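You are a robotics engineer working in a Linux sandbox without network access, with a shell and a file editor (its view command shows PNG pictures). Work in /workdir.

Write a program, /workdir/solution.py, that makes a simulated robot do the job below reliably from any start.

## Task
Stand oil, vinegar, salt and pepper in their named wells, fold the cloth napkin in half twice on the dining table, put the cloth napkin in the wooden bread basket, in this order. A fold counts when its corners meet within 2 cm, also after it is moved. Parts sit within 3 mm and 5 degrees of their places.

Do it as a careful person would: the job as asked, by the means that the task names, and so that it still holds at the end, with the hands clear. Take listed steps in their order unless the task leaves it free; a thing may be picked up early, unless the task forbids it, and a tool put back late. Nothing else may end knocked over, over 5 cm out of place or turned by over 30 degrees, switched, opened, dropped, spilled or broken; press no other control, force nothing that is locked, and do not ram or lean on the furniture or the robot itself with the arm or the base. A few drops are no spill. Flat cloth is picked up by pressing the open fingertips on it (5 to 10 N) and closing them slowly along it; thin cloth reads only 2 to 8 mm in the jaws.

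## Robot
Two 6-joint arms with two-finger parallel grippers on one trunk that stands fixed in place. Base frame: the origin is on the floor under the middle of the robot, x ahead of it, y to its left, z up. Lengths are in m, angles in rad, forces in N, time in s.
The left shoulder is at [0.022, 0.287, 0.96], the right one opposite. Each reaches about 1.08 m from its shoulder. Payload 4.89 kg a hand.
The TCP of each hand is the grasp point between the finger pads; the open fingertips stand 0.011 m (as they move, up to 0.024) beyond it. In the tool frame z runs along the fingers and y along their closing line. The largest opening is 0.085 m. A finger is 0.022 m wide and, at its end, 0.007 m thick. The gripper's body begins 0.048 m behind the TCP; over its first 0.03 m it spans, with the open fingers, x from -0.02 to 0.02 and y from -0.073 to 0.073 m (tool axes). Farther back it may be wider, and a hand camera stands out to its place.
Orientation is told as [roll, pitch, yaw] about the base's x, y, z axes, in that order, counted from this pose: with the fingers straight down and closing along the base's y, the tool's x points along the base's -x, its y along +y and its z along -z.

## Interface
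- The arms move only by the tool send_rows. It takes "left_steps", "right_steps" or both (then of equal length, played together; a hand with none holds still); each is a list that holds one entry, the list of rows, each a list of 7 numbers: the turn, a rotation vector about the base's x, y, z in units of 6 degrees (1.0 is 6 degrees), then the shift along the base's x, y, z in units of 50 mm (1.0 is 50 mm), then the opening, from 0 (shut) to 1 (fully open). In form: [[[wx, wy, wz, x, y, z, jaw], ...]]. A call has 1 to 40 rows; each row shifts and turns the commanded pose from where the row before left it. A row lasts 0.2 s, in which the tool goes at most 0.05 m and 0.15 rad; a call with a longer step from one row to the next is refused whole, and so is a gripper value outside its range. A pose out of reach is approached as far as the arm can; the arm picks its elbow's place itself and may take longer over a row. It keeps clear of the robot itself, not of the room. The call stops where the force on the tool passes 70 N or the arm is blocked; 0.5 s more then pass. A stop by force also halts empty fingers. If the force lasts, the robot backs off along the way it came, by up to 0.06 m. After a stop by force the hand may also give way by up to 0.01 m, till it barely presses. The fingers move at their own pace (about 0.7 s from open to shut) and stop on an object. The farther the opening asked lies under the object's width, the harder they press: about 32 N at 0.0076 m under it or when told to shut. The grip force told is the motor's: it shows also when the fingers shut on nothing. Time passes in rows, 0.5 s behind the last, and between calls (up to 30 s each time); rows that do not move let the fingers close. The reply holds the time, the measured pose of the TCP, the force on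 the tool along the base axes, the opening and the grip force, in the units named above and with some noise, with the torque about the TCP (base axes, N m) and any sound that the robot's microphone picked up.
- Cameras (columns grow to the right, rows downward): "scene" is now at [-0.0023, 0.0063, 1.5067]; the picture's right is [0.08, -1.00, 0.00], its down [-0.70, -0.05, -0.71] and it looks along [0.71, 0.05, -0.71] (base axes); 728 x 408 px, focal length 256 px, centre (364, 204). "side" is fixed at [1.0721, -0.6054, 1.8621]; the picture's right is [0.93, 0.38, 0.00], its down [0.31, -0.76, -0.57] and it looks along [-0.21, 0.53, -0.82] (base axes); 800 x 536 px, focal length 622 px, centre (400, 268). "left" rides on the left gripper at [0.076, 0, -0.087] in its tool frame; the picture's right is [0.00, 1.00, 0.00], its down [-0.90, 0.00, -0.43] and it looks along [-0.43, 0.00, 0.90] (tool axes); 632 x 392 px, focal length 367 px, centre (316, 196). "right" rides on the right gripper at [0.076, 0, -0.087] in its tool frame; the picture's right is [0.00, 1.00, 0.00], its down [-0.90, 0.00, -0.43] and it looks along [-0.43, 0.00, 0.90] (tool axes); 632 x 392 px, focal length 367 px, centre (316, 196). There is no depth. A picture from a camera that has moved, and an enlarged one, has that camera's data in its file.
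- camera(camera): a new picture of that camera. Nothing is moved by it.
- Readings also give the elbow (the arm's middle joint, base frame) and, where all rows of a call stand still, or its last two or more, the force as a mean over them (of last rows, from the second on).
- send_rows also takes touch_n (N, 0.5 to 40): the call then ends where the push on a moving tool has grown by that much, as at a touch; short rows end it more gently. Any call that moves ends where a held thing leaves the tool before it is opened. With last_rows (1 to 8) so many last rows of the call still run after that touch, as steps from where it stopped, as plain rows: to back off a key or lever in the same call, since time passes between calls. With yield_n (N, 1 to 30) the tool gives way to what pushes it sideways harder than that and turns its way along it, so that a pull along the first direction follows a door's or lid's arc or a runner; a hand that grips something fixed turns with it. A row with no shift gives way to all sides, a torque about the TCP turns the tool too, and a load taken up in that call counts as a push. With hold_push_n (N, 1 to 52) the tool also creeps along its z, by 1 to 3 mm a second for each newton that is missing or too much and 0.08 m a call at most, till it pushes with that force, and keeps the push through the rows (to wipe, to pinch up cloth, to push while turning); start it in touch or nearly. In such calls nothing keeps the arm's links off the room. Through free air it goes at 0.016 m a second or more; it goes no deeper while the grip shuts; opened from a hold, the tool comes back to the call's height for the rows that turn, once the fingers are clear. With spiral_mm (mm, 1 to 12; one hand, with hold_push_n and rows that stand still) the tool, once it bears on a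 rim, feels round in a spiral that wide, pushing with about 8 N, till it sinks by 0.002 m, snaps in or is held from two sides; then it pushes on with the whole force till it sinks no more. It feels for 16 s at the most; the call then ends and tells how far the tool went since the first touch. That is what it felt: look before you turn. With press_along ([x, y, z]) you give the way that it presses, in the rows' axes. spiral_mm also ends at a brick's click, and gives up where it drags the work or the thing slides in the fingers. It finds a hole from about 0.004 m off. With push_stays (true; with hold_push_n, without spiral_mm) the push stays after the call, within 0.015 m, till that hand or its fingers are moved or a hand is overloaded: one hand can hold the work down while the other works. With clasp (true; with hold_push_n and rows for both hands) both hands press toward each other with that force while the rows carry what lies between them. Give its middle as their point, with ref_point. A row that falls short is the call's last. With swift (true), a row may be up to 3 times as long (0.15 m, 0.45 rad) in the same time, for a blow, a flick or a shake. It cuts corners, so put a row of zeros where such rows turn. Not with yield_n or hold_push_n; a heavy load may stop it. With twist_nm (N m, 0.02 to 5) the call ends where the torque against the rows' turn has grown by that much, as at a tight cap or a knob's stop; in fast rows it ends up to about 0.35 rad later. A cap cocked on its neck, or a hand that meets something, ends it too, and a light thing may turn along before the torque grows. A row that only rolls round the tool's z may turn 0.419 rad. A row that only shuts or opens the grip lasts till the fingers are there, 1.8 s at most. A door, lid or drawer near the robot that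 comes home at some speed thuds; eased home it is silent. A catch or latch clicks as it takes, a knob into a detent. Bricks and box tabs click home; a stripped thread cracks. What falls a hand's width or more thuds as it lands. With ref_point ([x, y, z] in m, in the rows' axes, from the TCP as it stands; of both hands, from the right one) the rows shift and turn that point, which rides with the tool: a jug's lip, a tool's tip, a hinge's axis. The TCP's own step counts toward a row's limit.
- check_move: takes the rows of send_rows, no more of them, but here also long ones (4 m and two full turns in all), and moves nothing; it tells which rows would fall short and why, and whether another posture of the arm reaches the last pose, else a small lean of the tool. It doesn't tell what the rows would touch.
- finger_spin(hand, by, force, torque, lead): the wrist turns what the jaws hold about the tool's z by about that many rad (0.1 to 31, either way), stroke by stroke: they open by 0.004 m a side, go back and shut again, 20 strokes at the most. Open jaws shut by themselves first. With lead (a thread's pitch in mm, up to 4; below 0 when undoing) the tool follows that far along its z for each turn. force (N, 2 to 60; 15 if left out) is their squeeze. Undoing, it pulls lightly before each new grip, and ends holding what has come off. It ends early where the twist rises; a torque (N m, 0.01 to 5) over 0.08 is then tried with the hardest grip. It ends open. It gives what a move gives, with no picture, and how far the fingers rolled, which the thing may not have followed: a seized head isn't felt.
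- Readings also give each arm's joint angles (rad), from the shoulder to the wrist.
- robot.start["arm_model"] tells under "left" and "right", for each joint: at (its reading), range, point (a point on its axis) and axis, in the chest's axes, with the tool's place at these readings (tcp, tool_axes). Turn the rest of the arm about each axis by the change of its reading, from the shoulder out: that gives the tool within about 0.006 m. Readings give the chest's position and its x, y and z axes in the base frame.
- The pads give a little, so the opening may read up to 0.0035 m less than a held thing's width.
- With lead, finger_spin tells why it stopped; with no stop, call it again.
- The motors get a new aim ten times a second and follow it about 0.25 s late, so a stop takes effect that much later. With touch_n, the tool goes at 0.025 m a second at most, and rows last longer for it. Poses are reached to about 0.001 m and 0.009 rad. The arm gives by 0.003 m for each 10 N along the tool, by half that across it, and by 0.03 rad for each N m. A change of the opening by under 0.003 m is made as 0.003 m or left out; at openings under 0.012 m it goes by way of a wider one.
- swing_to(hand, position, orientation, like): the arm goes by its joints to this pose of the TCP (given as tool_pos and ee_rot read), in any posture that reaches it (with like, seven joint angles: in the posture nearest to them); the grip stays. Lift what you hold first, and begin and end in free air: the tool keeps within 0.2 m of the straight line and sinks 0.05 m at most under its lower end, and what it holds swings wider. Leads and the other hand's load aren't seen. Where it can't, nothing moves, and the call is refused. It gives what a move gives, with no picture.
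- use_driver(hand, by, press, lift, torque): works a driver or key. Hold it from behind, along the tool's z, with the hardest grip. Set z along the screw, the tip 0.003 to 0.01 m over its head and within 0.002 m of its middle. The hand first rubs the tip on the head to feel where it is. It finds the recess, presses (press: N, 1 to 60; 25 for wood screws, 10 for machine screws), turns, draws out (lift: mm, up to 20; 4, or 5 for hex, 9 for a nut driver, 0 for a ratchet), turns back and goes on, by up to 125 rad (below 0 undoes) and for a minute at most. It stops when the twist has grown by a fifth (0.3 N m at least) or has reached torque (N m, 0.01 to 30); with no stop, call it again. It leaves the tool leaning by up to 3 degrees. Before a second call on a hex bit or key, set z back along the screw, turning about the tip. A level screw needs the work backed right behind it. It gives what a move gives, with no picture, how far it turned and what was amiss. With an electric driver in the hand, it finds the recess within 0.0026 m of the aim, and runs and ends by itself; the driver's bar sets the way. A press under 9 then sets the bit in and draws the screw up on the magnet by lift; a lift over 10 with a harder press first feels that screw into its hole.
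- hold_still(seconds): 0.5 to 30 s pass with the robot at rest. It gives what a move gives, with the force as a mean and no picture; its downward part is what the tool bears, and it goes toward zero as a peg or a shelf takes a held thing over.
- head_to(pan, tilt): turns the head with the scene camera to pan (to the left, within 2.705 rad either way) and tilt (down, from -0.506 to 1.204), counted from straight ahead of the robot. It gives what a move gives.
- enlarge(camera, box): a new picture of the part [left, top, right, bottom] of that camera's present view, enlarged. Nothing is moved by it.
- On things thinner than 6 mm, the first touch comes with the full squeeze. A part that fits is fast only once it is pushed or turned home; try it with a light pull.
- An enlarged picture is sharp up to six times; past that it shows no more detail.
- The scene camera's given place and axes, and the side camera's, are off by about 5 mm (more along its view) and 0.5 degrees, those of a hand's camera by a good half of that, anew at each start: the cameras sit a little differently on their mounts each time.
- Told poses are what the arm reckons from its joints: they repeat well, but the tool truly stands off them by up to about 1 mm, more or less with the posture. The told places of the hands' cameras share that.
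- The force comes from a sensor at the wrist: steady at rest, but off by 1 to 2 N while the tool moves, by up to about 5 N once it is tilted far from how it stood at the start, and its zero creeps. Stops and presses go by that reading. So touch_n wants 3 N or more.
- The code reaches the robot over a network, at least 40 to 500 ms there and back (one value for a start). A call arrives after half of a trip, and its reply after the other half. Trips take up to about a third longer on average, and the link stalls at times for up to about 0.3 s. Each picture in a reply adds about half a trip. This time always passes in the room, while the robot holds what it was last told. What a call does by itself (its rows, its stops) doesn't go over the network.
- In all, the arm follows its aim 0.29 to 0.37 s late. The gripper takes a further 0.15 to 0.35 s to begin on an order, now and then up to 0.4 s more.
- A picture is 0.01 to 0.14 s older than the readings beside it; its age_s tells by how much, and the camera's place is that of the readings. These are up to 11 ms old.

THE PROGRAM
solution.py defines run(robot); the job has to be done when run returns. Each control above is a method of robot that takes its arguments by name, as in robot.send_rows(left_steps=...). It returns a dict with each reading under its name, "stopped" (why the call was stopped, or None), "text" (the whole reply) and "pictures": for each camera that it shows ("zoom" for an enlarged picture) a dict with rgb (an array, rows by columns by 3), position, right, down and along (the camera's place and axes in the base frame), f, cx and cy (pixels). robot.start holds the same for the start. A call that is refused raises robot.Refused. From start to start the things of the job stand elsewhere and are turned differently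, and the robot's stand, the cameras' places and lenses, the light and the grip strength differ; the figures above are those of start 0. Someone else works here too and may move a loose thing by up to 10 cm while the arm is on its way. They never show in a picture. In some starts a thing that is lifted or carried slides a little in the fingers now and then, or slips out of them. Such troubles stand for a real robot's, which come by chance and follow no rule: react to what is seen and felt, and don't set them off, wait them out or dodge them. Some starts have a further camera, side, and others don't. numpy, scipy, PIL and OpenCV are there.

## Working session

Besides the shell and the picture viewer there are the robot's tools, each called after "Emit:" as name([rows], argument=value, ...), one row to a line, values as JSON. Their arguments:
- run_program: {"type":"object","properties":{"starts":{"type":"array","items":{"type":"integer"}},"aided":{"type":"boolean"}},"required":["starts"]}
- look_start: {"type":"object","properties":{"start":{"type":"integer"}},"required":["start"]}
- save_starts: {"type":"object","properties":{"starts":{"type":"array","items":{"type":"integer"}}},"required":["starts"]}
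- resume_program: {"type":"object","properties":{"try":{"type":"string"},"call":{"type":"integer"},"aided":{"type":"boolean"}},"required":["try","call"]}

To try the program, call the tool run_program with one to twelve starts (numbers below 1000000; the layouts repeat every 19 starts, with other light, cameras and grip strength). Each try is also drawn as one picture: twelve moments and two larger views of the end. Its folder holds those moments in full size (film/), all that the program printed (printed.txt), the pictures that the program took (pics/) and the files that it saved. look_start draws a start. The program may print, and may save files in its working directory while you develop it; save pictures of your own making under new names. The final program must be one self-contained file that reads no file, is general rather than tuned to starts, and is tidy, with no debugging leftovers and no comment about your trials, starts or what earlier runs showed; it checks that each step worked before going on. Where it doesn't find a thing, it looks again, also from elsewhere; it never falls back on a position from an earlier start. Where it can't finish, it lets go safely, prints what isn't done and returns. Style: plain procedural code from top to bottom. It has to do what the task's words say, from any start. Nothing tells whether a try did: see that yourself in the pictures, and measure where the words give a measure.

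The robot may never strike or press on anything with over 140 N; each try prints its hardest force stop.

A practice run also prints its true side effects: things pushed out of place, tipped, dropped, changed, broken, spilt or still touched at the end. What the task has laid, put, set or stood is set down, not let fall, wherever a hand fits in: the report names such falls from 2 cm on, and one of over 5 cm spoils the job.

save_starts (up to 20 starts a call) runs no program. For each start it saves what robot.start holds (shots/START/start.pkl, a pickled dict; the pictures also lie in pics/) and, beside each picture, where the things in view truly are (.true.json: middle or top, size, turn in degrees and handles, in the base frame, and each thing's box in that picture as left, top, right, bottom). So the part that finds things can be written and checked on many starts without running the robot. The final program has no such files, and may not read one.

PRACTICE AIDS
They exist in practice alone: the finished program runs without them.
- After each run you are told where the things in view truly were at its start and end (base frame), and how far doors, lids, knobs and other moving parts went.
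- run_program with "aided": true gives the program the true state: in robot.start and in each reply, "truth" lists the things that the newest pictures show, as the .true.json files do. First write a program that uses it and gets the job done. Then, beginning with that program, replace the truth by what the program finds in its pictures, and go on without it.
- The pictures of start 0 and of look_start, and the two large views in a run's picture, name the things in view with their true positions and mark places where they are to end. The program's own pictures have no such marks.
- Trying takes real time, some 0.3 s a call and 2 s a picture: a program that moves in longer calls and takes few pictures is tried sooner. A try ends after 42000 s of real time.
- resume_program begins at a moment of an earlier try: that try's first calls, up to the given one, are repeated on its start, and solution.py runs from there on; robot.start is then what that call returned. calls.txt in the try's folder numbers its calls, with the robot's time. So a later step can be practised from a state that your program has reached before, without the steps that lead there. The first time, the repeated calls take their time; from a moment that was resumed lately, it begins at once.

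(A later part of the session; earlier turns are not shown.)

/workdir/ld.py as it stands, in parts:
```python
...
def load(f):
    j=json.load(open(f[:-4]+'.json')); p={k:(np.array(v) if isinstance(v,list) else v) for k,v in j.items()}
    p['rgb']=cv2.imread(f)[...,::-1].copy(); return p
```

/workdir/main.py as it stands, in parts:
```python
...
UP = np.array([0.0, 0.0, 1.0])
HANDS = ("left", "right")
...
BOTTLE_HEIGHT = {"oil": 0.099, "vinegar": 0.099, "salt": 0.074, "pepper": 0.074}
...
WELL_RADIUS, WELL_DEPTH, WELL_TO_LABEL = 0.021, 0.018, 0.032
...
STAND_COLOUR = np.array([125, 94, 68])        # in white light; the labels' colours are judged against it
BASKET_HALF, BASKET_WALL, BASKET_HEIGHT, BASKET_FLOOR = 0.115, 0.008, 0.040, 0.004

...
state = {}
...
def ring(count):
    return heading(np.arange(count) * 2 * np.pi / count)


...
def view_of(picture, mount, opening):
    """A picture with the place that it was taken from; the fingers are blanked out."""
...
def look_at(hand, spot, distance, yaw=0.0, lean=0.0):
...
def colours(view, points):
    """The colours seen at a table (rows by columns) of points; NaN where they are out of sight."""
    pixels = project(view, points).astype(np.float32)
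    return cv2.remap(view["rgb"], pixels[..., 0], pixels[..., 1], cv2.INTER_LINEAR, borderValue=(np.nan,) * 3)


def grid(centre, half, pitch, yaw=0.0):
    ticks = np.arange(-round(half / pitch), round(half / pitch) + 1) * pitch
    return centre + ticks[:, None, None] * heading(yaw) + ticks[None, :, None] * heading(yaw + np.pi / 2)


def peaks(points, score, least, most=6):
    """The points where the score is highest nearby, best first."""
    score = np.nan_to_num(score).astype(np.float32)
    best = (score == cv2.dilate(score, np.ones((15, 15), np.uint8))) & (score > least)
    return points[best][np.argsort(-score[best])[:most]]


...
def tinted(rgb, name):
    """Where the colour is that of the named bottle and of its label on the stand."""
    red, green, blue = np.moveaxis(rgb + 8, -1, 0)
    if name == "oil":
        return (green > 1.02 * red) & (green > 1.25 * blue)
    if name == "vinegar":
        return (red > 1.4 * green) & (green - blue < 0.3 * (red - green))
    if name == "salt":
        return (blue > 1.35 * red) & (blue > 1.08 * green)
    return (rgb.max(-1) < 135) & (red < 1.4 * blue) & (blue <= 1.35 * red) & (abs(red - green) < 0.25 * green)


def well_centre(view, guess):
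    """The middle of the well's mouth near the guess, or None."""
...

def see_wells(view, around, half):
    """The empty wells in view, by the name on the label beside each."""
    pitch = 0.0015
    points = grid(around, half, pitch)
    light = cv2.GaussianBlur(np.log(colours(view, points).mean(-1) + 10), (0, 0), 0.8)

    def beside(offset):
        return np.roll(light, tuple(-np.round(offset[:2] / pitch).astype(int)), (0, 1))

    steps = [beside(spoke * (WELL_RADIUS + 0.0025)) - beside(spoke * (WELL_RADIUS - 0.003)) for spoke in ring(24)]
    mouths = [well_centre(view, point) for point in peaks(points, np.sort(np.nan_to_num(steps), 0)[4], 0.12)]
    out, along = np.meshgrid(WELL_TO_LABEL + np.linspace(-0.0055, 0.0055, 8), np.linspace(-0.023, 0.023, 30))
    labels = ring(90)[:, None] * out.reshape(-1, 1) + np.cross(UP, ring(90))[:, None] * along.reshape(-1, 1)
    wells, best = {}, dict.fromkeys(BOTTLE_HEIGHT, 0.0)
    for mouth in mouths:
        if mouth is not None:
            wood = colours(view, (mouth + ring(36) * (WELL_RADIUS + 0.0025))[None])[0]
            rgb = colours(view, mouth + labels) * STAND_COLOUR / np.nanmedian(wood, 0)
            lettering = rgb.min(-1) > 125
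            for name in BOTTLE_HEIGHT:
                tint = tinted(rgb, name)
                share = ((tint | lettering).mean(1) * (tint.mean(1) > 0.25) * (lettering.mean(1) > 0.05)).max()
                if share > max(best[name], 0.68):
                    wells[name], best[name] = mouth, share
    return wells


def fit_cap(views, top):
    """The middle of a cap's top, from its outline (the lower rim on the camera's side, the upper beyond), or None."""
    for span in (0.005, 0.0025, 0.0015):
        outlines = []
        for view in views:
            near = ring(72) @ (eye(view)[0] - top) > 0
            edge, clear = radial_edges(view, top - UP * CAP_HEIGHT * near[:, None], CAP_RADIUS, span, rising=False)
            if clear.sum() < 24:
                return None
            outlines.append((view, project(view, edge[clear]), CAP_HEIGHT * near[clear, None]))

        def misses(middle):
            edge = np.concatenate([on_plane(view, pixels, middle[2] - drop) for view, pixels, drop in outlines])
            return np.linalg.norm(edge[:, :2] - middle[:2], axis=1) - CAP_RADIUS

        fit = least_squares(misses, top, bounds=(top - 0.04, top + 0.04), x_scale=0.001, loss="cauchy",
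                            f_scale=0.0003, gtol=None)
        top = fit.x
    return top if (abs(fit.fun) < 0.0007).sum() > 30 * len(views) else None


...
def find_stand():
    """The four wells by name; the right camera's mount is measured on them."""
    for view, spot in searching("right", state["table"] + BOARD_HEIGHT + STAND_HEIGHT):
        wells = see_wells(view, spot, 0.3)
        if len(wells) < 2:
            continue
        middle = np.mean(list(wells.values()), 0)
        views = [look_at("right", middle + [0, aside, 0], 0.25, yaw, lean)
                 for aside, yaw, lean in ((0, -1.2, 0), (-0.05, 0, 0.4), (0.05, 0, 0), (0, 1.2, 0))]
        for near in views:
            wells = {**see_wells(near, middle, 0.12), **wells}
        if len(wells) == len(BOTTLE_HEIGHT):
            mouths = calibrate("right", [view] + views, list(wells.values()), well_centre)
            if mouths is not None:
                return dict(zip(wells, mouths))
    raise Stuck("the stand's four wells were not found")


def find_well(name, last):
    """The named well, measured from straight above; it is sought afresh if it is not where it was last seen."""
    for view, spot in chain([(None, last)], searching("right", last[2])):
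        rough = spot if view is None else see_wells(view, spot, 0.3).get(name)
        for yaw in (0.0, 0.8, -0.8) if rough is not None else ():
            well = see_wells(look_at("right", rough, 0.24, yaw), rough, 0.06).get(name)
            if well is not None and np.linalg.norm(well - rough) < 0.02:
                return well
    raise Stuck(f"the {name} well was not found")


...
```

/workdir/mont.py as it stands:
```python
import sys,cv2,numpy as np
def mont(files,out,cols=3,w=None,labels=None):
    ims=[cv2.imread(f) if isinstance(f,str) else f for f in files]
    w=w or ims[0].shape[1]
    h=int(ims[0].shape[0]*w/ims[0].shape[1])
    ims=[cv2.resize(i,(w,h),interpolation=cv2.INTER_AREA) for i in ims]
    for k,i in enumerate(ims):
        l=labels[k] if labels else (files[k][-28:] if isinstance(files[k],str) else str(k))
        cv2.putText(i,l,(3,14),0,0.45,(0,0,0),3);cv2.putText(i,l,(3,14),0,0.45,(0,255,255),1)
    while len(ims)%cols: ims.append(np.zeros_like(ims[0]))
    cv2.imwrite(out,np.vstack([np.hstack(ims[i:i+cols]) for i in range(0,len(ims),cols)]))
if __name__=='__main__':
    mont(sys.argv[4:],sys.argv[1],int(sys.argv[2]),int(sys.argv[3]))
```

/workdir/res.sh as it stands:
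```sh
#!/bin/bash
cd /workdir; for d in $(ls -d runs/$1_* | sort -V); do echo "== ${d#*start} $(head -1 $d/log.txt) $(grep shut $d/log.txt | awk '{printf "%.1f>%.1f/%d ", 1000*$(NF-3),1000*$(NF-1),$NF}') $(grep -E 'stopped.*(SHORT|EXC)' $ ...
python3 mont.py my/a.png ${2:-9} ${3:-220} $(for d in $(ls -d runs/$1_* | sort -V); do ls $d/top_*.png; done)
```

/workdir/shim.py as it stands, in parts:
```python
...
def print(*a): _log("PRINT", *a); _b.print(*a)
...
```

```bash
cd /workdir; grep -e still -e measure_bottle runs/013_start2/log.txt | cut -c1-120 | tail -22; for s in 6 25 44 63 82 101 120 139 158 196; do echo "== $s $(head -1 runs/013_start$s/log.txt | cut -c1-50) $(grep -c 'held thing' runs/013_start$s/log.txt)"; grep stroke runs/013_start$s/log.txt | sed 's/.*\] \[\(.*\)\] \[.*/\1/' | awk -F, '{printf "%.0f ", sqrt($1*$1+$2*$2)}'; grep CLEAR runs/013_start$s/log.txt | python3 -c "
import sys,numpy as np
for l in sys.stdin:
    o=eval(l[6:]); c=np.array(o['own_corners']); print('| sides',(np.linalg.norm(c-np.roll(c,-1,0),axis=1)*1000).round(),o['top_z'],o['lies_open'])"; grep -e GAP runs/013_start$s/log.txt | cut -c1-88;  grep -e widths -e again runs/013_start$s/log.txt | sed -e 's/np.float64([0-9.]*)//g' -e "s/widths//" | tr -d "\n'" | tr -s ' '; echo; done
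```

```text
    still salt [ 0.9261 -0.195   0.872 ] False 0.0 [0.878, -0.179, 0.803] 0
 163.6 #131 w543  measure_bottle salt -> [0.8792,-0.1793,0.8423]
    still salt [ 0.8798 -0.1787  0.8715] True 0.74 [0.878, -0.179, 0.803] 0
    still salt [ 0.88   -0.1798  0.8619] True 0.63 [0.878, -0.179, 0.803] 0
    still salt [ 0.8781 -0.1788  0.8495] True 0.65 [0.878, -0.179, 0.803] 0
    still salt [ 0.8801 -0.1797  0.8389] True 0.6 [0.878, -0.179, 0.803] 0
    still salt [ 0.879  -0.1798  0.8275] True 0.63 [0.878, -0.179, 0.803] 0
    still salt [ 0.8792 -0.1793  0.816 ] True 0.0 [0.878, -0.179, 0.803] 0
 189.3 #155 w624  measure_bottle salt -> [0.8791,-0.1792,0.8418]
    still salt [ 0.8786 -0.1791  0.8718] True 0.84 [0.878, -0.179, 0.803] 0
    still salt [ 0.8794 -0.1792  0.8609] True 0.71 [0.878, -0.179, 0.803] 0
    still salt [ 0.8796 -0.1791  0.8498] True 0.72 [0.878, -0.179, 0.803] 0
    still salt [ 0.8787 -0.1789  0.8381] True 0.66 [0.878, -0.179, 0.803] 0
    still salt [ 0.8787 -0.1802  0.8265] True 0.62 [0.878, -0.179, 0.803] 0
    still salt [ 0.8792 -0.179   0.8164] True 0.56 [0.878, -0.179, 0.803] 0
 223.3 #185 w739  measure_bottle pepper -> [0.8512,-0.2848,0.8421]
    still pepper [ 0.8518 -0.2855  0.8728] True 0.89 [0.85, -0.285, 0.803] 0
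    still pepper [ 0.8508 -0.284   0.8604] True 0.95 [0.85, -0.285, 0.803] 0
    still pepper [ 0.8509 -0.2852  0.8496] True 0.86 [0.85, -0.285, 0.803] 0
    still pepper [ 0.8514 -0.2844  0.8382] True 0.86 [0.85, -0.285, 0.803] 0
    still pepper [ 0.8512 -0.2855  0.828 ] True 0.83 [0.85, -0.285, 0.803] 0
    still pepper [ 0.8512 -0.2846  0.8161] True 0.66 [0.85, -0.285, 0.803] 0
== 6 {'opening': 0.025, 'force': 25, 'spread': 0.06} {' 0
0 3 7 8 1 | sides [293. 293. 293. 304.] 0.761 0.97
GAP 1 NR-FR [ 5 -6] NL-FL [ 3 -4] FL-FR [-20 301] NL-NR [-22 303] top 0.763 max 308 C [[
 (right, 0.0022, 12.7, ) (left, 0.0022, 22.8, ) (right, 0.0022, 12.9, ) (left, 0.0022, 23.5, ) (left, 0.005, 2.6, ) again 0.0036 28.2 again 0.0036 27.8
== 25 {'opening': 0.0, 'force': 25, 'spread': 0} {'openi 0
0 1 5 8 1 | sides [303. 296. 291. 303.] 0.761 0.99
GAP 1 NR-FR [ 3 -4] NL-FL [-7 -1] FL-FR [-16 300] NL-NR [-26 303] top 0.762 max 305 C [[
 (right, 0.0019, 13.7, ) (left, 0.0015, 28.9, ) (right, 0.0019, 13.8, ) (left, 0.0015, 29.2, ) (left, 0.0044, 7.2, ) again 0.0022 37.2
== 44 {'opening': 0.0, 'force': 16, 'spread': 0} {'openi 0
1 2 3 8 0 | sides [302. 296. 290. 304.] 0.761 0.99
GAP 1 NR-FR [ 2 -7] NL-FL [ 1 -4] FL-FR [-15 300] NL-NR [-16 303] top 0.762 max 307 C [[
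GAP 1 NR-FR [ 2 -7] NL-FL [ 1 -2] FL-FR [-16 277] NL-NR [-17 282] top 0.771 max 285 C [[
 (right, 0.002, 14.6, ) (left, 0.002, 13.7, ) (right, 0.002, 15.1, ) (left, 0.002, 14.5, ) (left, 0.0025, 39.7, ) (left, 0.0031, 4.9, )
== 63 {'opening': 0.025, 'force': 16, 'spread': 0} {'ope 0
1 3 6 8 1 | sides [302. 293. 290. 304.] 0.76 0.98
GAP 1 NR-FR [ 3 -8] NL-FL [ 1 -3] FL-FR [-14 299] NL-NR [-16 304] top 0.763 max 307 C [[
GAP 1 NR-FR [  2 -10] NL-FL [ 1 -5] FL-FR [-18 281] NL-NR [-19 286] top 0.774 max 292 C 
 (right, 0.002, 8.9, ) (left, 0.002, 12.0, ) (right, 0.002, 9.6, ) (left, 0.002, 12.2, ) (left, 0.0024, 21.5, ) (left, 0.006, 4.6, ) again 0.0024 22.1
== 82 {'opening': 0.06, 'force': 22, 'spread': 0} {'open 1
1 2 4 6 9 1 | sides [249. 277. 299. 305.] 0.773 0.9
 (right, 0.002, 19.6, ) (left, 0.0015, 27.9, ) (right, 0.002, 19.2, ) (left, 0.0015, 28.0, )
== 101 {'opening': 0.0, 'force': 22, 'spread': 0.04} {'op 0
0 1 4 8 1 | sides [302. 295. 290. 304.] 0.762 0.99
GAP 1 NR-FR [3 1] NL-FL [-17   4] FL-FR [ -8 299] NL-NR [-28 302] top 0.761 max 304 C [[
 (right, 0.002, 10.4, ) (left, 0.002, 19.6, ) (right, 0.002, 11.2, ) (left, 0.002, 18.9, ) (left, 0.0025, 37.1, )
== 120 {'opening': 0.025, 'force': 25, 'spread': 0.06} {' 0
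1 2 5 7 11 2 | sides [295. 301. 292. 304.] 0.763 0.98
GAP 1 NR-FR [ -4 -10] NL-FL [-4 -7] FL-FR [ -7 301] NL-NR [ -7 304] top 0.763 max 311 C 
 (right, 0.0021, 11.1, ) (left, 0.0055, 13.7, ) (right, 0.0021, 10.8, ) (left, 0.0021, 6.2, ) (left, 0.0023, 20.3, )
== 139 {'opening': 0.0, 'force': 25, 'spread': 0} {'openi 0
1 2 6 9 1 | sides [303. 297. 292. 304.] 0.758 0.99
GAP 1 NR-FR [ 2 -2] NL-FL [-10   0] FL-FR [-13 301] NL-NR [-25 303] top 0.764 max 304 C 
GAP 1 NR-FR [-1 -6] NL-FL [-9  1] FL-FR [-17 274] NL-NR [-25 281] top 0.775 max 282 C [[
 (right, 0.002, 12.5, ) (left, 0.002, 20.0, ) (right, 0.002, 12.3, ) (left, 0.002, 20.4, ) (left, 0.0064, 10.7, ) again 0.0024 39.5 (left, 0.0027, 40.0, )
== 158 {'opening': 0.0, 'force': 16, 'spread': 0} {'openi 0
0 3 5 9 1 | sides [303. 295. 290. 304.] 0.76 0.99
GAP 1 NR-FR [ 3 -7] NL-FL [ 1 -3] FL-FR [-13 299] NL-NR [-15 303] top 0.76 max 306 C [[0
GAP 1 NR-FR [ 3 -6] NL-FL [ 1 -3] FL-FR [-18 280] NL-NR [-20 283] top 0.774 max 287 C [[
 (right, 0.002, 8.1, ) (left, 0.002, 10.6, ) (right, 0.002, 7.6, ) (left, 0.002, 9.6, ) (left, 0.0023, 25.0, ) (left, 0.0023, 25.2, )
== 196 {'opening': 0.06, 'force': 22, 'spread': 0} {'open 1
0 3 4 5 7 8 11 | sides [218. 298. 281. 304.] 0.779 0.85
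 (right, 0.002, 8.7, ) (left, 0.002, 11.5, ) (right, 0.002, 8.9, ) (left, 0.002, 11.0, )
```

```bash
cd /workdir && sed -n '/stand_bottle vinegar/,/stand_bottle salt -> True/p' runs/013_start2/log.txt | grep -v -e still -e plan_carry | cut -c1-220; cat runs/013_start177/log.txt | cut -c1-200; python3 mont.py my/a.png 3 560 $(ls runs/013_start177/pics/*right.png | tail -4) $(ls runs/013_start177/pics/*left.png | tail -2)
```

```text
 108.8 #87 w375 stand_bottle vinegar -> True
   TRUE vinegar {'centre': [0.762, -0.276, 0.824], 'size': [0.04, 0.04, 0.1], 'yaw': 0.0, 'tilt': 0, 'foot_top_z': [0.774, 0.874]}
 110.4 #89 w379 find_well salt -> [0.6935,-0.2038,0.794]
 112.2 #91 w385 find_bottles  -> None
 120.0 #95 w407  measure_bottle salt -> [0.9262,-0.1949,0.8419]
   TRUE salt {'centre': [0.925, -0.195, 0.803], 'size': [0.04, 0.04, 0.075], 'yaw': 0.0, 'tilt': 0, 'foot_top_z': [0.766, 0.841]}
 132.2 #108 w449  grip_bottle salt -> [0.0001,0.0,-0.0485]
 133.5 #109    stopped: stopped in row 2 (right hand): the held thing left the tool; the commanded pose is now the measured one [('right', [0.9257, -0.1946, 0.8526], [0.0, 0.1, -0.6])]
 133.5 #109 w455  carry_bottle  -> False
 133.5 #109 w455  carry_bottle  -> False
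 136.3 #111 w464 stand_bottle salt -> False
   TRUE salt {'centre': [0.925, -0.194, 0.803], 'size': [0.04, 0.04, 0.075], 'yaw': 0.0, 'tilt': 0, 'foot_top_z': [0.766, 0.841]}
 138.2 #113 w470 find_well salt -> [0.6932,-0.2037,0.794]
 140.1 #115 w476 find_bottles  -> None
 147.8 #119 w499  measure_bottle salt -> [0.9262,-0.1944,0.8418]
   TRUE salt {'centre': [0.925, -0.194, 0.803], 'size': [0.04, 0.04, 0.075], 'yaw': 0.0, 'tilt': 0, 'foot_top_z': [0.766, 0.841]}
 150.3 #121 w507  grip_bottle salt -> None
 150.3 #121 w507  carry_bottle  -> False
 152.9 #123 w513 stand_bottle salt -> False
   TRUE salt {'centre': [0.878, -0.179, 0.803], 'size': [0.04, 0.04, 0.075], 'yaw': 0.0, 'tilt': 0, 'foot_top_z': [0.766, 0.841]}
 154.8 #125 w518 find_well salt -> [0.6933,-0.2037,0.794]
 156.7 #127 w524 find_bottles  -> None
 163.6 #131 w543  measure_bottle salt -> [0.8792,-0.1793,0.8423]
   TRUE salt {'centre': [0.878, -0.179, 0.803], 'size': [0.04, 0.04, 0.075], 'yaw': 0.0, 'tilt': 0, 'foot_top_z': [0.766, 0.841]}
 175.0 #144 w579  grip_bottle salt -> [0.0004,-0.0,-0.048]
 176.2 #145 w583  carry_bottle  -> False
 176.2 #145 w583  carry_bottle  -> False
 178.8 #147 w591 stand_bottle salt -> False
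   TRUE salt {'centre': [0.878, -0.179, 0.803], 'size': [0.04, 0.04, 0.075], 'yaw': -1.0, 'tilt': 0, 'foot_top_z': [0.766, 0.841]}
 180.5 #149 w597 find_well salt -> [0.6932,-0.2037,0.794]
 182.4 #151 w603 find_bottles  -> None
 189.3 #155 w624  measure_bottle salt -> [0.8791,-0.1792,0.8418]
   TRUE salt {'centre': [0.878, -0.179, 0.803], 'size': [0.04, 0.04, 0.075], 'yaw': -1.0, 'tilt': 0, 'foot_top_z': [0.766, 0.841]}
 201.4 #168 w663  grip_bottle salt -> [-0.0001,0.0,-0.0487]
 206.0 #171 w681  carry_bottle  -> True
 210.0 #173    stopped: stopped in row 8 (right hand): the force on the tool changed by as much as was asked; the commanded pose now l [('right', [0.6933, -0.2035, 0.8244], [0.0, -0.7, 1.2])]
 210.0 #173 w697   lower_bottle  -> None
 210.0 #173 w697  seat_bottle  -> True
 214.2 #177 w710  not_in_their_wells  -> ()
 214.2 #177 w710 stand_bottle salt -> True
{'opening': 0.025, 'force': 16, 'spread': 0} {'opening': 0.065, 'tilt': 0.5, 'sweep': 0.035, 'shift': 0.002, 'skew': 0.04, 'regrip': 0.008}
  20.1 #13 w65  calibrate left -> [[0.6887,-0.123,0.7516],[0.9856,-0.0827,0.7516],[0.9519,0.2159,0.7516],[0.6544,0.1774,0.7516]]
   mount [ 0.0014  0.0014 -0.0022 -0.001   0.0091 -0.0037]
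  20.1 #13 w65 find_table  -> [[0.6887,-0.123,0.7516],[0.9856,-0.0827,0.7516],[0.9519,0.2159,0.7516],[0.6544,0.1774,0.7516]]
PRINT Stopped: the stand's four wells were not found.
PRINT Not done: oil, vinegar, salt, pepper, first fold, second fold, napkin in the basket
END wall 111 cpu 1
```

View /workdir/my/a.png

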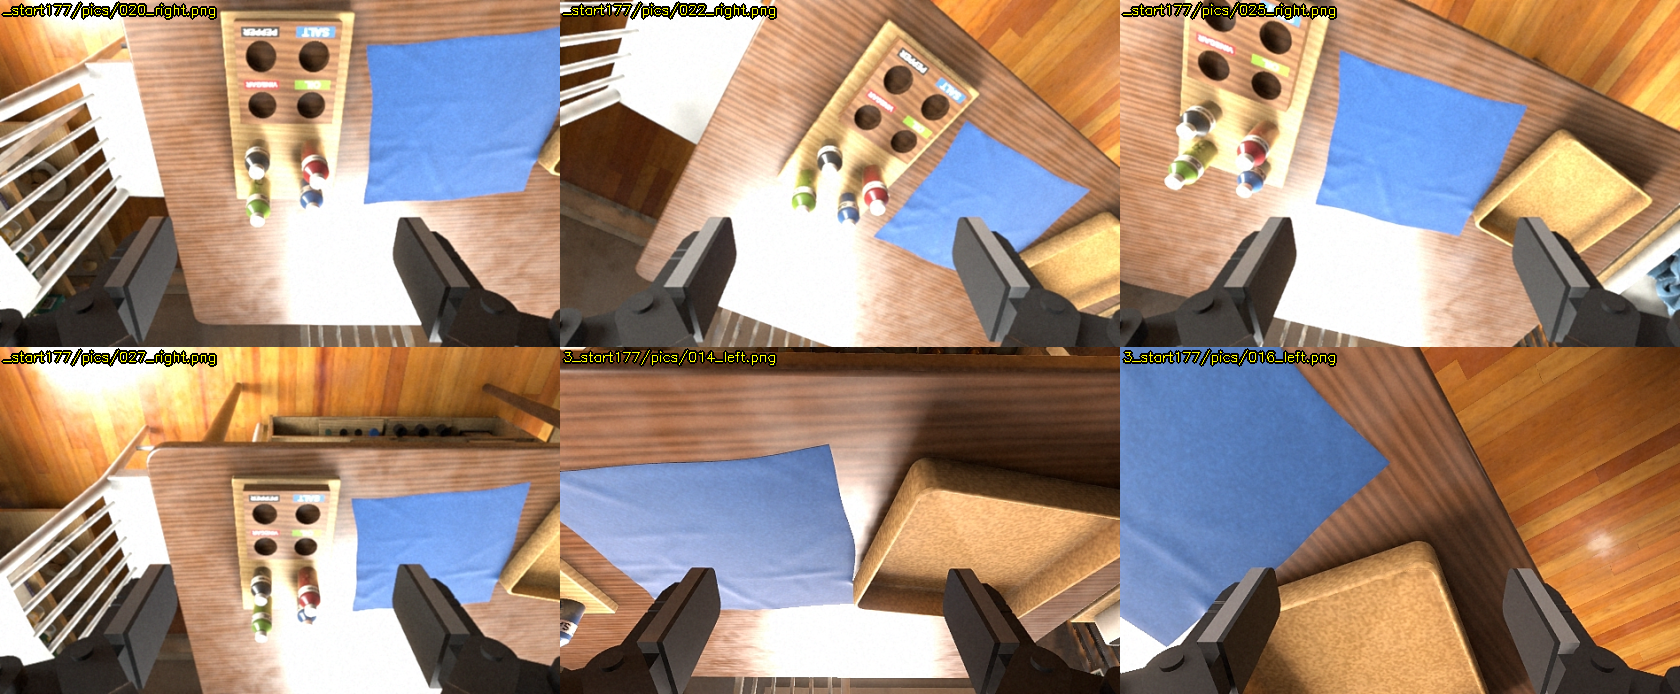

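```bash
cd /workdir && cat ld.py; cat > t_177.py <<'EOF'
import main,glob,sys
from main import *
from ld import load
np.set_printoptions(precision=3,suppress=True,linewidth=200)
state.update(table=.7506)
W=np.array([[.7625,-.204,.792],[.7625,-.276,.792],[.6925,-.204,.792],[.6925,-.276,.792]])
for f in sorted(glob.glob('runs/013_start177/pics/*right.png'))[-4:]:
    v=view_of(load(f),np.zeros(6),.085)
    print(f,see_wells(v,np.array([.75,-.2,.7926]),.3))
    for w,n in zip(W,BOTTLE_HEIGHT):
        m=well_centre(v,w)
        if m is None: print('  ',n,None); continue
        wood=np.nanmedian(colours(v,(m+ring(36)*(WELL_RADIUS+.0025))[None])[0],0)
        out, along = np.meshgrid(WELL_TO_LABEL + np.linspace(-0.0055, 0.0055, 8), np.linspace(-0.023, 0.023, 30))
        P=m+np.array([-1,0,0])*out.reshape(-1,1)+np.array([0,1,0])*along.reshape(-1,1)
        raw=colours(v,P[None])[0]; rgb=raw*STAND_COLOUR/wood
        t=tinted(rgb,n); l=rgb.min(-1)>125
        print('  ',n,m,'wood',wood,'label raw p20',np.percentile(raw,20,0),'tint %.2f lett %.2f both %.2f'%(t.mean(),l.mean(),(t|l).mean()))
EOF
python3 t_177.py
```

```text
import json,cv2,numpy as np
def load(f):
    j=json.load(open(f[:-4]+'.json')); p={k:(np.array(v) if isinstance(v,list) else v) for k,v in j.items()}
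    p['rgb']=cv2.imread(f)[...,::-1].copy(); return p
runs/013_start177/pics/020_right.png {'pepper': array([ 0.689, -0.274,  0.793])}
   oil [ 0.759 -0.203  0.792] wood [200.317 162.198 119.729] label raw p20 [210.027 241.616 120.822] tint 0.26 lett 0.26 both 0.53
   vinegar [ 0.759 -0.274  0.792] wood [219.652 161.529 124.229] label raw p20 [235.444 142.355 126.255] tint 0.27 lett 0.36 both 0.63
   salt [ 0.69  -0.203  0.792] wood [229.645 172.928 129.641] label raw p20 [151.906 200.834 238.314] tint 0.28 lett 0.37 both 0.65
   pepper [ 0.69  -0.274  0.792] wood [219.296 163.65  123.569] label raw p20 [136.515 129.627 112.642] tint 0.52 lett 0.39 both 0.87
runs/013_start177/pics/022_right.png {'pepper': array([ 0.689, -0.278,  0.793]), 'oil': array([ 0.758, -0.207,  0.793])}
   oil [ 0.758 -0.207  0.792] wood [207.193 160.562 117.194] label raw p20 [213.716 246.274 117.519] tint 0.40 lett 0.25 both 0.65
   vinegar [ 0.758 -0.278  0.792] wood [229.383 171.879 131.282] label raw p20 [236.545 151.045 133.322] tint 0.24 lett 0.36 both 0.60
   salt [ 0.689 -0.206  0.792] wood [233.281 173.892 125.156] label raw p20 [157.033 202.422 238.809] tint 0.29 lett 0.36 both 0.65
   pepper [ 0.689 -0.277  0.792] wood [222.424 165.044 126.145] label raw p20 [151.954 139.761 118.2  ] tint 0.47 lett 0.40 both 0.86
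runs/013_start177/pics/025_right.png {'pepper': array([ 0.688, -0.202,  0.793])}
   oil [ 0.757 -0.202  0.792] wood [216.012 164.725 117.6  ] label raw p20 [220.956 250.428 119.638] tint 0.29 lett 0.25 both 0.55
   vinegar [ 0.757 -0.273  0.792] wood [235.335 171.27  127.834] label raw p20 [238.347 159.66  141.626] tint 0.19 lett 0.39 both 0.58
   salt [ 0.688 -0.202  0.792] wood [247.951 189.75  137.546] label raw p20 [nan nan nan] tint 0.20 lett 0.26 both 0.45
   pepper [ 0.688 -0.273  0.792] wood [247.174 185.247 142.955] label raw p20 [nan nan nan] tint 0.00 lett 0.00 both 0.00
runs/013_start177/pics/027_right.png {}
   oil [ 0.756 -0.204  0.792] wood [236.883 213.809 184.262] label raw p20 [224.15 248.07 156.18] tint 0.00 lett 0.00 both 0.00
   vinegar [ 0.755 -0.275  0.792] wood [241.161 195.131 167.779] label raw p20 [242.063 189.386 166.851] tint 0.01 lett 0.00 both 0.01
   salt [ 0.687 -0.204  0.792] wood [251.504 218.219 189.025] label raw p20 [190.994 217.075 239.011] tint 0.00 lett 0.00 both 0.00
   pepper [ 0.687 -0.275  0.792] wood [231.275 186.689 154.743] label raw p20 [167.909 149.246 136.507] tint 0.42 lett 0.00 both 0.42
```

Emit:
save_starts(starts=[500,501,502,503,504,505,506,507,508,509,510,511,512,513,514,515,516,517,518,519])

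```text
shots/500: start.pkl, pics/000_scene.true.json, pics/000_right.true.json, pics/000_left.true.json, pics/000_side.true.json
shots/501: start.pkl, pics/000_scene.true.json, pics/000_right.true.json, pics/000_left.true.json, pics/000_side.true.json
shots/502: start.pkl, pics/000_scene.true.json, pics/000_right.true.json, pics/000_left.true.json, pics/000_side.true.json
shots/503: start.pkl, pics/000_scene.true.json, pics/000_right.true.json, pics/000_left.true.json, pics/000_side.true.json
shots/504: start.pkl, pics/000_scene.true.json, pics/000_right.true.json, pics/000_left.true.json, pics/000_side.true.json
shots/505: start.pkl, pics/000_scene.true.json, pics/000_right.true.json, pics/000_left.true.json, pics/000_side.true.json
shots/506: start.pkl, pics/000_scene.true.json, pics/000_right.true.json, pics/000_left.true.json, pics/000_side.true.json
shots/507: start.pkl, pics/000_scene.true.json, pics/000_right.true.json, pics/000_left.true.json, pics/000_side.true.json
shots/508: start.pkl, pics/000_scene.true.json, pics/000_right.true.json, pics/000_left.true.json, pics/000_side.true.json
shots/509: start.pkl, pics/000_scene.true.json, pics/000_right.true.json, pics/000_left.true.json, pics/000_side.true.json
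shots/510: start.pkl, pics/000_scene.true.json, pics/000_right.true.json, pics/000_left.true.json, pics/000_side.true.json
shots/511: start.pkl, pics/000_scene.true.json, pics/000_right.true.json, pics/000_left.true.json, pics/000_side.true.json
shots/512: start.pkl, pics/000_scene.true.json, pics/000_right.true.json, pics/000_left.true.json, pics/000_side.true.json
shots/513: start.pkl, pics/000_scene.true.json, pics/000_right.true.json, pics/000_left.true.json, pics/000_side.true.json
shots/514: start.pkl, pics/000_scene.true.json, pics/000_right.true.json, pics/000_left.true.json, pics/000_side.true.json
shots/515: start.pkl, pics/000_scene.true.json, pics/000_right.true.json, pics/000_left.true.json, pics/000_side.true.json
shots/516: start.pkl, pics/000_scene.true.json, pics/000_right.true.json, pics/000_left.true.json, pics/000_side.true.json
shots/517: start.pkl, pics/000_scene.true.json, pics/000_right.true.json, pics/000_left.true.json, pics/000_side.true.json
shots/518: start.pkl, pics/000_scene.true.json, pics/000_right.true.json, pics/000_left.true.json, pics/000_side.true.json
shots/519: start.pkl, pics/000_scene.true.json, pics/000_right.true.json, pics/000_left.true.json, pics/000_side.true.json
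```

Emit:
save_starts(starts=[520,521,522,523,524,525,526,527,528,529,530,531,532,533,534,535,536,537,538,539])

```text
shots/520: start.pkl, pics/000_scene.true.json, pics/000_right.true.json, pics/000_left.true.json, pics/000_side.true.json
shots/521: start.pkl, pics/000_scene.true.json, pics/000_right.true.json, pics/000_left.true.json, pics/000_side.true.json
shots/522: start.pkl, pics/000_scene.true.json, pics/000_right.true.json, pics/000_left.true.json, pics/000_side.true.json
shots/523: start.pkl, pics/000_scene.true.json, pics/000_right.true.json, pics/000_left.true.json, pics/000_side.true.json
shots/524: start.pkl, pics/000_scene.true.json, pics/000_right.true.json, pics/000_left.true.json, pics/000_side.true.json
shots/525: start.pkl, pics/000_scene.true.json, pics/000_right.true.json, pics/000_left.true.json, pics/000_side.true.json
shots/526: start.pkl, pics/000_scene.true.json, pics/000_right.true.json, pics/000_left.true.json, pics/000_side.true.json
shots/527: start.pkl, pics/000_scene.true.json, pics/000_right.true.json, pics/000_left.true.json, pics/000_side.true.json
shots/528: start.pkl, pics/000_scene.true.json, pics/000_right.true.json, pics/000_left.true.json, pics/000_side.true.json
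shots/529: start.pkl, pics/000_scene.true.json, pics/000_right.true.json, pics/000_left.true.json, pics/000_side.true.json
shots/530: start.pkl, pics/000_scene.true.json, pics/000_right.true.json, pics/000_left.true.json, pics/000_side.true.json
shots/531: start.pkl, pics/000_scene.true.json, pics/000_right.true.json, pics/000_left.true.json, pics/000_side.true.json
shots/532: start.pkl, pics/000_scene.true.json, pics/000_right.true.json, pics/000_left.true.json, pics/000_side.true.json
shots/533: start.pkl, pics/000_scene.true.json, pics/000_right.true.json, pics/000_left.true.json, pics/000_side.true.json
shots/534: start.pkl, pics/000_scene.true.json, pics/000_right.true.json, pics/000_left.true.json, pics/000_side.true.json
shots/535: start.pkl, pics/000_scene.true.json, pics/000_right.true.json, pics/000_left.true.json, pics/000_side.true.json
shots/536: start.pkl, pics/000_scene.true.json, pics/000_right.true.json, pics/000_left.true.json, pics/000_side.true.json
shots/537: start.pkl, pics/000_scene.true.json, pics/000_right.true.json, pics/000_left.true.json, pics/000_side.true.json
shots/538: start.pkl, pics/000_scene.true.json, pics/000_right.true.json, pics/000_left.true.json, pics/000_side.true.json
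shots/539: start.pkl, pics/000_scene.true.json, pics/000_right.true.json, pics/000_left.true.json, pics/000_side.true.json
```

Emit:
save_starts(starts=[540,541,542,543,544,545,546,547,548,549,550,551,552,553,554,555,556,557,558,559])

```text
shots/540: start.pkl, pics/000_scene.true.json, pics/000_right.true.json, pics/000_left.true.json, pics/000_side.true.json
shots/541: start.pkl, pics/000_scene.true.json, pics/000_right.true.json, pics/000_left.true.json, pics/000_side.true.json
shots/542: start.pkl, pics/000_scene.true.json, pics/000_right.true.json, pics/000_left.true.json, pics/000_side.true.json
shots/543: start.pkl, pics/000_scene.true.json, pics/000_right.true.json, pics/000_left.true.json, pics/000_side.true.json
shots/544: start.pkl, pics/000_scene.true.json, pics/000_right.true.json, pics/000_left.true.json, pics/000_side.true.json
shots/545: start.pkl, pics/000_scene.true.json, pics/000_right.true.json, pics/000_left.true.json, pics/000_side.true.json
shots/546: start.pkl, pics/000_scene.true.json, pics/000_right.true.json, pics/000_left.true.json, pics/000_side.true.json
shots/547: start.pkl, pics/000_scene.true.json, pics/000_right.true.json, pics/000_left.true.json, pics/000_side.true.json
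shots/548: start.pkl, pics/000_scene.true.json, pics/000_right.true.json, pics/000_left.true.json, pics/000_side.true.json
shots/549: start.pkl, pics/000_scene.true.json, pics/000_right.true.json, pics/000_left.true.json, pics/000_side.true.json
shots/550: start.pkl, pics/000_scene.true.json, pics/000_right.true.json, pics/000_left.true.json, pics/000_side.true.json
shots/551: start.pkl, pics/000_scene.true.json, pics/000_right.true.json, pics/000_left.true.json, pics/000_side.true.json
shots/552: start.pkl, pics/000_scene.true.json, pics/000_right.true.json, pics/000_left.true.json, pics/000_side.true.json
shots/553: start.pkl, pics/000_scene.true.json, pics/000_right.true.json, pics/000_left.true.json, pics/000_side.true.json
shots/554: start.pkl, pics/000_scene.true.json, pics/000_right.true.json, pics/000_left.true.json, pics/000_side.true.json
shots/555: start.pkl, pics/000_scene.true.json, pics/000_right.true.json, pics/000_left.true.json, pics/000_side.true.json
shots/556: start.pkl, pics/000_scene.true.json, pics/000_right.true.json, pics/000_left.true.json, pics/000_side.true.json
shots/557: start.pkl, pics/000_scene.true.json, pics/000_right.true.json, pics/000_left.true.json, pics/000_side.true.json
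shots/558: start.pkl, pics/000_scene.true.json, pics/000_right.true.json, pics/000_left.true.json, pics/000_side.true.json
shots/559: start.pkl, pics/000_scene.true.json, pics/000_right.true.json, pics/000_left.true.json, pics/000_side.true.json
```

Emit:
save_starts(starts=[560,561,562,563,564,565,566,567,568,569,570,571,572,573,574,575,576,577,578,177])

```text
shots/560: start.pkl, pics/000_scene.true.json, pics/000_right.true.json, pics/000_left.true.json, pics/000_side.true.json
shots/561: start.pkl, pics/000_scene.true.json, pics/000_right.true.json, pics/000_left.true.json, pics/000_side.true.json
shots/562: start.pkl, pics/000_scene.true.json, pics/000_right.true.json, pics/000_left.true.json, pics/000_side.true.json
shots/563: start.pkl, pics/000_scene.true.json, pics/000_right.true.json, pics/000_left.true.json, pics/000_side.true.json
shots/564: start.pkl, pics/000_scene.true.json, pics/000_right.true.json, pics/000_left.true.json, pics/000_side.true.json
shots/565: start.pkl, pics/000_scene.true.json, pics/000_right.true.json, pics/000_left.true.json, pics/000_side.true.json
shots/566: start.pkl, pics/000_scene.true.json, pics/000_right.true.json, pics/000_left.true.json, pics/000_side.true.json
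shots/567: start.pkl, pics/000_scene.true.json, pics/000_right.true.json, pics/000_left.true.json, pics/000_side.true.json
shots/568: start.pkl, pics/000_scene.true.json, pics/000_right.true.json, pics/000_left.true.json, pics/000_side.true.json
shots/569: start.pkl, pics/000_scene.true.json, pics/000_right.true.json, pics/000_left.true.json, pics/000_side.true.json
shots/570: start.pkl, pics/000_scene.true.json, pics/000_right.true.json, pics/000_left.true.json, pics/000_side.true.json
shots/571: start.pkl, pics/000_scene.true.json, pics/000_right.true.json, pics/000_left.true.json, pics/000_side.true.json
shots/572: start.pkl, pics/000_scene.true.json, pics/000_right.true.json, pics/000_left.true.json, pics/000_side.true.json
shots/573: start.pkl, pics/000_scene.true.json, pics/000_right.true.json, pics/000_left.true.json, pics/000_side.true.json
shots/574: start.pkl, pics/000_scene.true.json, pics/000_right.true.json, pics/000_left.true.json, pics/000_side.true.json
shots/575: start.pkl, pics/000_scene.true.json, pics/000_right.true.json, pics/000_left.true.json, pics/000_side.true.json
shots/576: start.pkl, pics/000_scene.true.json, pics/000_right.true.json, pics/000_left.true.json, pics/000_side.true.json
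shots/577: start.pkl, pics/000_scene.true.json, pics/000_right.true.json, pics/000_left.true.json, pics/000_side.true.json
shots/578: start.pkl, pics/000_scene.true.json, pics/000_right.true.json, pics/000_left.true.json, pics/000_side.true.json
shots/177: start.pkl, pics/000_scene.true.json, pics/000_right.true.json, pics/000_left.true.json, pics/000_side.true.json
```

```bash
cd /workdir
cat > t_survey.py <<'EOF'
import glob,pickle
from main import *
np.set_printoptions(precision=0,suppress=True,linewidth=200)
rows=[]
for d in sorted(glob.glob('shots/*')):
    s=pickle.load(open(d+'/start.pkl','rb')); r=[int(d[6:])]
    for h in HANDS:
        v=view_of(s['pictures'][h],np.zeros(6),.085)
        c=colours(v,grid(np.array([.82,.05,.751]),.1,.005)).reshape(-1,3)
        ok=~np.isnan(c[:,0]); r+=list(np.median(c[ok],0)) if ok.sum()>20 else [np.nan]*3
        g=np.array(s['pictures'][h]['rgb'],float).mean(-1); r.append(g.mean())
    rows.append(r)
R=np.array(rows); np.save('my/survey.npy',R)
for col,n in((4,'left mean'),(8,'right mean')):
    o=np.argsort(R[:,col]); print(n); print(R[o[:4]]); print(R[o[-5:]])
b=(R[:,3]-R[:,1])/(R[:,3]+R[:,1]+20); o=np.argsort(b); print('blueness left',[(int(R[i,0]),round(b[i],2)) for i in o[:6]])
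EOF
python3 t_survey.py
```

```text
left mean
[[517.  44.  72. 116.  82.  nan  nan  nan  82.]
 [512.  64.  94. 141.  82.  65.  85. 122.  79.]
 [565.  60.  85. 124.  83.  nan  nan  nan  91.]
 [535.  88. 123. 180.  92.  91. 122. 175. 102.]]
[[578. 105. 135. 186. 130. 121. 148. 197. 136.]
 [ 17.  92. 129. 185. 130.  nan  nan  nan 144.]
 [556. 106. 140. 201. 133.  nan  nan  nan 102.]
 [ 13.  84. 127. 192. 138. 122. 162. 223. 134.]
 [559. 110. 147. 217. 139.  nan  nan  nan 127.]]
right mean
[[512.  64.  94. 141.  82.  65.  85. 122.  79.]
 [517.  44.  72. 116.  82.  nan  nan  nan  82.]
 [528.  79. 103. 144.  96.  82. 109. 151.  87.]
 [522.  66.  95. 145. 100.  nan  nan  nan  89.]]
[[578. 105. 135. 186. 130. 121. 148. 197. 136.]
 [567.  87. 122. 183. 124.  nan  nan  nan 137.]
 [ 17.  92. 129. 185. 130.  nan  nan  nan 144.]
 [545.  85. 115. 167. 122.  nan  nan  nan 155.]
 [177.  94. 125. 180. 115.  nan  nan  nan 167.]]
blueness left [(518, np.float64(0.25)), (529, np.float64(0.25)), (516, np.float64(0.25)), (15, np.float64(0.25)), (509, np.float64(0.25)), (578, np.float64(0.26))]
```

```bash
cd /workdir && cat > t_lab.py <<'EOF'
import glob
from main import *
from ld import load
np.set_printoptions(precision=2,suppress=True,linewidth=200)
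W=np.array([[.7625,-.204,.792],[.7625,-.276,.792],[.6925,-.204,.792],[.6925,-.276,.792]])
out, along = np.meshgrid(WELL_TO_LABEL + np.linspace(-0.0045, 0.0045, 8), np.linspace(-0.023, 0.023, 30))
D={n:[] for n in BOTTLE_HEIGHT}
fs=[f for d in glob.glob('runs/01[23]_*') for f in sorted(glob.glob(d+'/pics/*right.png'))[1:6]]+glob.glob('shots/*/pics/000_right.png')
for f in fs:
    v=view_of(load(f),np.zeros(6),.085)
    for w,n in zip(W,BOTTLE_HEIGHT):
        m=well_centre(v,w)
        if m is None: continue
        wood=np.nanmedian(colours(v,(m+ring(36)*(WELL_RADIUS+.0025))[None])[0],0)
        P=m+np.array([-1,0,0])*out.reshape(-1,1)+np.array([0,1,0])*along.reshape(-1,1)
        rgb=colours(v,P[None])[0]*STAND_COLOUR/wood
        if np.isnan(rgb).any(): continue
        r,g,b=rgb.T/rgb.sum(-1); z=(2*r-g-b)+1j*3**.5*(g-b); zm=z.mean()
        D[n].append([np.degrees(np.angle(zm)),abs(zm),*np.percentile(rgb.min(-1),[15,85]),'177' in f])
for n,a in D.items():
    a=np.array(a,float); print(n,len(a)); print(np.percentile(a[:,:4],[0,3,50,97,100],0).T); print(' 177:',a[a[:,4]>0,:4].round(2).tolist())
EOF
python3 t_lab.py
```

```text
oil 124
[[ 41.59  53.78  79.19  85.72  88.58]
 [  0.24   0.29   0.32   0.38   0.39]
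 [ 45.67  48.48  64.45  73.52  75.72]
 [ 89.91  93.26 170.13 202.25 211.03]]
 177: [[59.99, 0.26, 66.78, 136.23], [65.32, 0.26, 65.93, 137.14], [65.5, 0.24, 67.02, 138.03], [41.59, 0.31, 55.92, 90.47]]
vinegar 148
[[ -3.27  -1.18   6.96  17.44  28.11]
 [  0.12   0.22   0.33   0.43   0.44]
 [ 44.12  47.39  61.13  75.85  90.89]
 [ 83.08  90.13 161.66 213.3  216.71]]
 177: [[16.06, 0.17, 66.93, 138.08], [14.43, 0.17, 67.27, 130.73], [13.51, 0.12, 73.44, 134.6], [28.11, 0.22, 67.82, 101.95]]
salt 154
[[-170.67 -166.51 -146.67 -143.6   153.08]
 [   0.04    0.07    0.26    0.37    0.38]
 [  62.92   65.44   71.86   81.45   90.37]
 [  91.73  131.03  172.1   193.57  198.55]]
 177: [[-165.4, 0.12, 77.66, 133.75], [-158.66, 0.13, 77.95, 133.09], [-166.35, 0.09, 81.44, 125.82], [41.5, 0.12, 83.68, 91.73], [42.64, 0.07, 90.37, 99.12]]
pepper 167
[[ 29.97  33.95  44.54 117.65 170.38]
 [  0.01   0.02   0.07   0.2    0.24]
 [ 36.53  42.71  54.07  65.62  78.71]
 [ 95.88 110.28 167.66 208.46 227.53]]
 177: [[44.87, 0.06, 55.84, 140.22], [46.02, 0.07, 53.52, 136.63], [34.27, 0.17, 57.18, 111.62]]
```

```bash
cd /workdir && python3 - <<'EOF'
s=open('main.py').read()
old=s[s.index('def see_wells('):s.index('def fit_cap(')]
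new='''def label_likeness(view, mouth):
    """For each name, how much of a strip beside the well looks like its label: its colour, lettered in white."""
    out, along = np.meshgrid(WELL_TO_LABEL + np.linspace(-0.0055, 0.0055, 8), np.linspace(-0.023, 0.023, 30))
    strips = ring(90)[:, None] * out.reshape(-1, 1) + np.cross(UP, ring(90))[:, None] * along.reshape(-1, 1)
    wood = colours(view, (mouth + ring(36) * (WELL_RADIUS + 0.0025))[None])[0]
    rgb = colours(view, mouth + strips) * STAND_COLOUR / np.nanmedian(wood, 0)
    chroma = rgb @ [2, -1 + 1.732j, -1 - 1.732j] * (1 / (rgb.sum(-1) + 1))
    pale = abs(chroma) < 0.2
    lettered = (pale & (rgb.min(-1) > 105)).mean(1) > 0.05
    tints = {name: (abs(chroma) > 0.12) & (abs(np.angle(chroma * np.exp(-1j * hue))) < 0.56)
             for name, hue in LABEL_HUE.items()}
    tints["pepper"] = pale & (rgb.max(-1) < 105)
    return {name: ((tint | pale).mean(1) * (tint.mean(1) > 0.2) * lettered).max() for name, tint in tints.items()}


def see_mouths(view, around, half):
    """The middles of the empty wells in view."""
    pitch = 0.0015
    points = grid(around, half, pitch)
    light = cv2.GaussianBlur(np.log(colours(view, points).mean(-1) + 10), (0, 0), 0.8)

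    def beside(offset):
        return np.roll(light, tuple(-np.round(offset[:2] / pitch).astype(int)), (0, 1))

    steps = [beside(spoke * (WELL_RADIUS + 0.0025)) - beside(spoke * (WELL_RADIUS - 0.003)) for spoke in ring(24)]
    mouths = [well_centre(view, point) for point in peaks(points, np.sort(np.nan_to_num(steps), 0)[4], 0.12)]
    return [mouth for mouth in mouths if mouth is not None]


def see_wells(views, around, half):
    """The empty wells in these views, by the name on the label beside each."""
    found = [(share, name, mouth) for view in views for mouth in see_mouths(view, around, half)
             for name, share in label_likeness(view, mouth).items() if share > 0.7]
    wells = {}
    for _, name, mouth in sorted(found, key=lambda entry: -entry[0]):
        if name not in wells and all(np.linalg.norm(mouth - other) > WELL_RADIUS for other in wells.values()):
            wells[name] = mouth
    return wells


'''
s=s.replace(old,new)
s=s.replace('''BASKET_HALF, BASKET_WALL''','''LABEL_HUE = {"oil": 1.43, "vinegar": -0.28, "salt": 3.7}    # the pepper's label is black
BASKET_HALF, BASKET_WALL''',1)
s=s.replace('''    """Where the colour is that of the named bottle and of its label on the stand."""''','''    """Where the colour is that of the named bottle."""''')
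old=s[s.index('        wells = see_wells(view, spot, 0.3)\n'):s.index('        if len(wells) == len(BOTTLE_HEIGHT):')]
new='''        mouths = see_mouths(view, spot, 0.3)
        if len(mouths) < 2:
            continue
        middle = np.median(mouths, 0)
        views = [look_at("right", middle + [0, aside, 0], 0.25, yaw, lean)
                 for aside, yaw, lean in ((0, -1.2, 0), (-0.05, 0, 0.4), (0.05, 0, 0), (0, 1.2, 0))]
        wells = see_wells(views, middle, 0.12)
'''
s=s.replace(old,new)
s=s.replace('see_wells(view, spot, 0.3).get(name)','see_wells([view], spot, 0.3).get(name)').replace('see_wells(look_at("right", rough, 0.24, yaw), rough, 0.06)','see_wells([look_at("right", rough, 0.24, yaw)], rough, 0.06)')
open('main.py','w').write(s)
EOF
cat > aug.py <<'EOF'
import numpy as np,cv2
def aug(p,gain=1,blur=0,cast=(1,1,1),noise=0,seed=0):
    x=p['rgb'].astype('f4')*gain*np.array(cast,'f4'); x=np.clip(x,0,255)
    if blur: x=cv2.GaussianBlur(x,(0,0),blur)
    x=x+np.random.default_rng(seed).normal(0,noise,x.shape)
    return {**p,'rgb':np.clip(x,0,255).astype('u1')}
AUG={'plain':{}, 'bright':dict(gain=1.45,blur=.8,noise=3), 'dark':dict(gain=.6,blur=.8,noise=4), 'warm':dict(gain=1.2,cast=(1.08,1,.9),blur=.6,noise=3),'cold':dict(gain=1.2,cast=(.92,1,1.1),blur=.6,noise=3)}
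EOF
cat > t_w.py <<'EOF'
import glob,warnings
from main import *
from ld import load
from aug import *
W=dict(zip(BOTTLE_HEIGHT,np.array([[.7625,-.204,.792],[.7625,-.276,.792],[.6925,-.204,.792],[.6925,-.276,.792]])))
for k,a in AUG.items():
    n=ok=wrong=miss=far=single=tot=0
    for d in sorted(glob.glob('runs/01[23]_*')):
        fs=sorted(glob.glob(d+'/pics/*right.png'))[1:6]
        V=[view_of(aug(load(f),**a),np.zeros(6),.085) for f in fs]
        if '177' in d:
            if k=='plain': print('177',[{n:m.round(3).tolist() for n,m in see_wells([v],np.array([.75,-.2,.792]),.3).items()} for v in V[:2]])
            continue
        far+=len(see_mouths(V[0],np.array([.8,-.25,.792]),.3))<3
        w=see_wells(V[1:],np.array([.7275,-.24,.792]),.12); n+=1
        good=[np.linalg.norm(w[x]-W[x])<.008 for x in w]; ok+=sum(good)==4; wrong+=len(good)-sum(good)
        for v in V[3:4]:
            w=see_wells([v],np.array([.7275,-.24,.792]),.12); tot+=4; single+=sum(np.linalg.norm(w[x]-W[x])<.008 for x in w); wrong+=sum(np.linalg.norm(w[x]-W[x])>.008 for x in w)
    print(k,'runs',n,'all four',ok,'wrong',wrong,'far<3',far,'single',single,'/',tot)
EOF
time python3 t_w.py 2>&1 | tail
```

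```text
177 [{'salt': [0.69, -0.203, 0.792], 'vinegar': [0.759, -0.274, 0.792], 'oil': [0.759, -0.203, 0.792], 'pepper': [0.69, -0.274, 0.792]}, {'salt': [0.689, -0.206, 0.792], 'oil': [0.758, -0.207, 0.792], 'vinegar': [0.758, -0.278, 0.792], 'pepper': [0.689, -0.277, 0.792]}]
plain runs 17 all four 17 wrong 0 far<3 0 single 68 / 68
bright runs 17 all four 17 wrong 0 far<3 0 single 68 / 68
dark runs 17 all four 17 wrong 0 far<3 2 single 68 / 68
warm runs 17 all four 17 wrong 0 far<3 0 single 64 / 68
cold runs 17 all four 17 wrong 0 far<3 0 single 68 / 68
real	0m28.283s
user	0m27.864s
sys	0m0.636s
```

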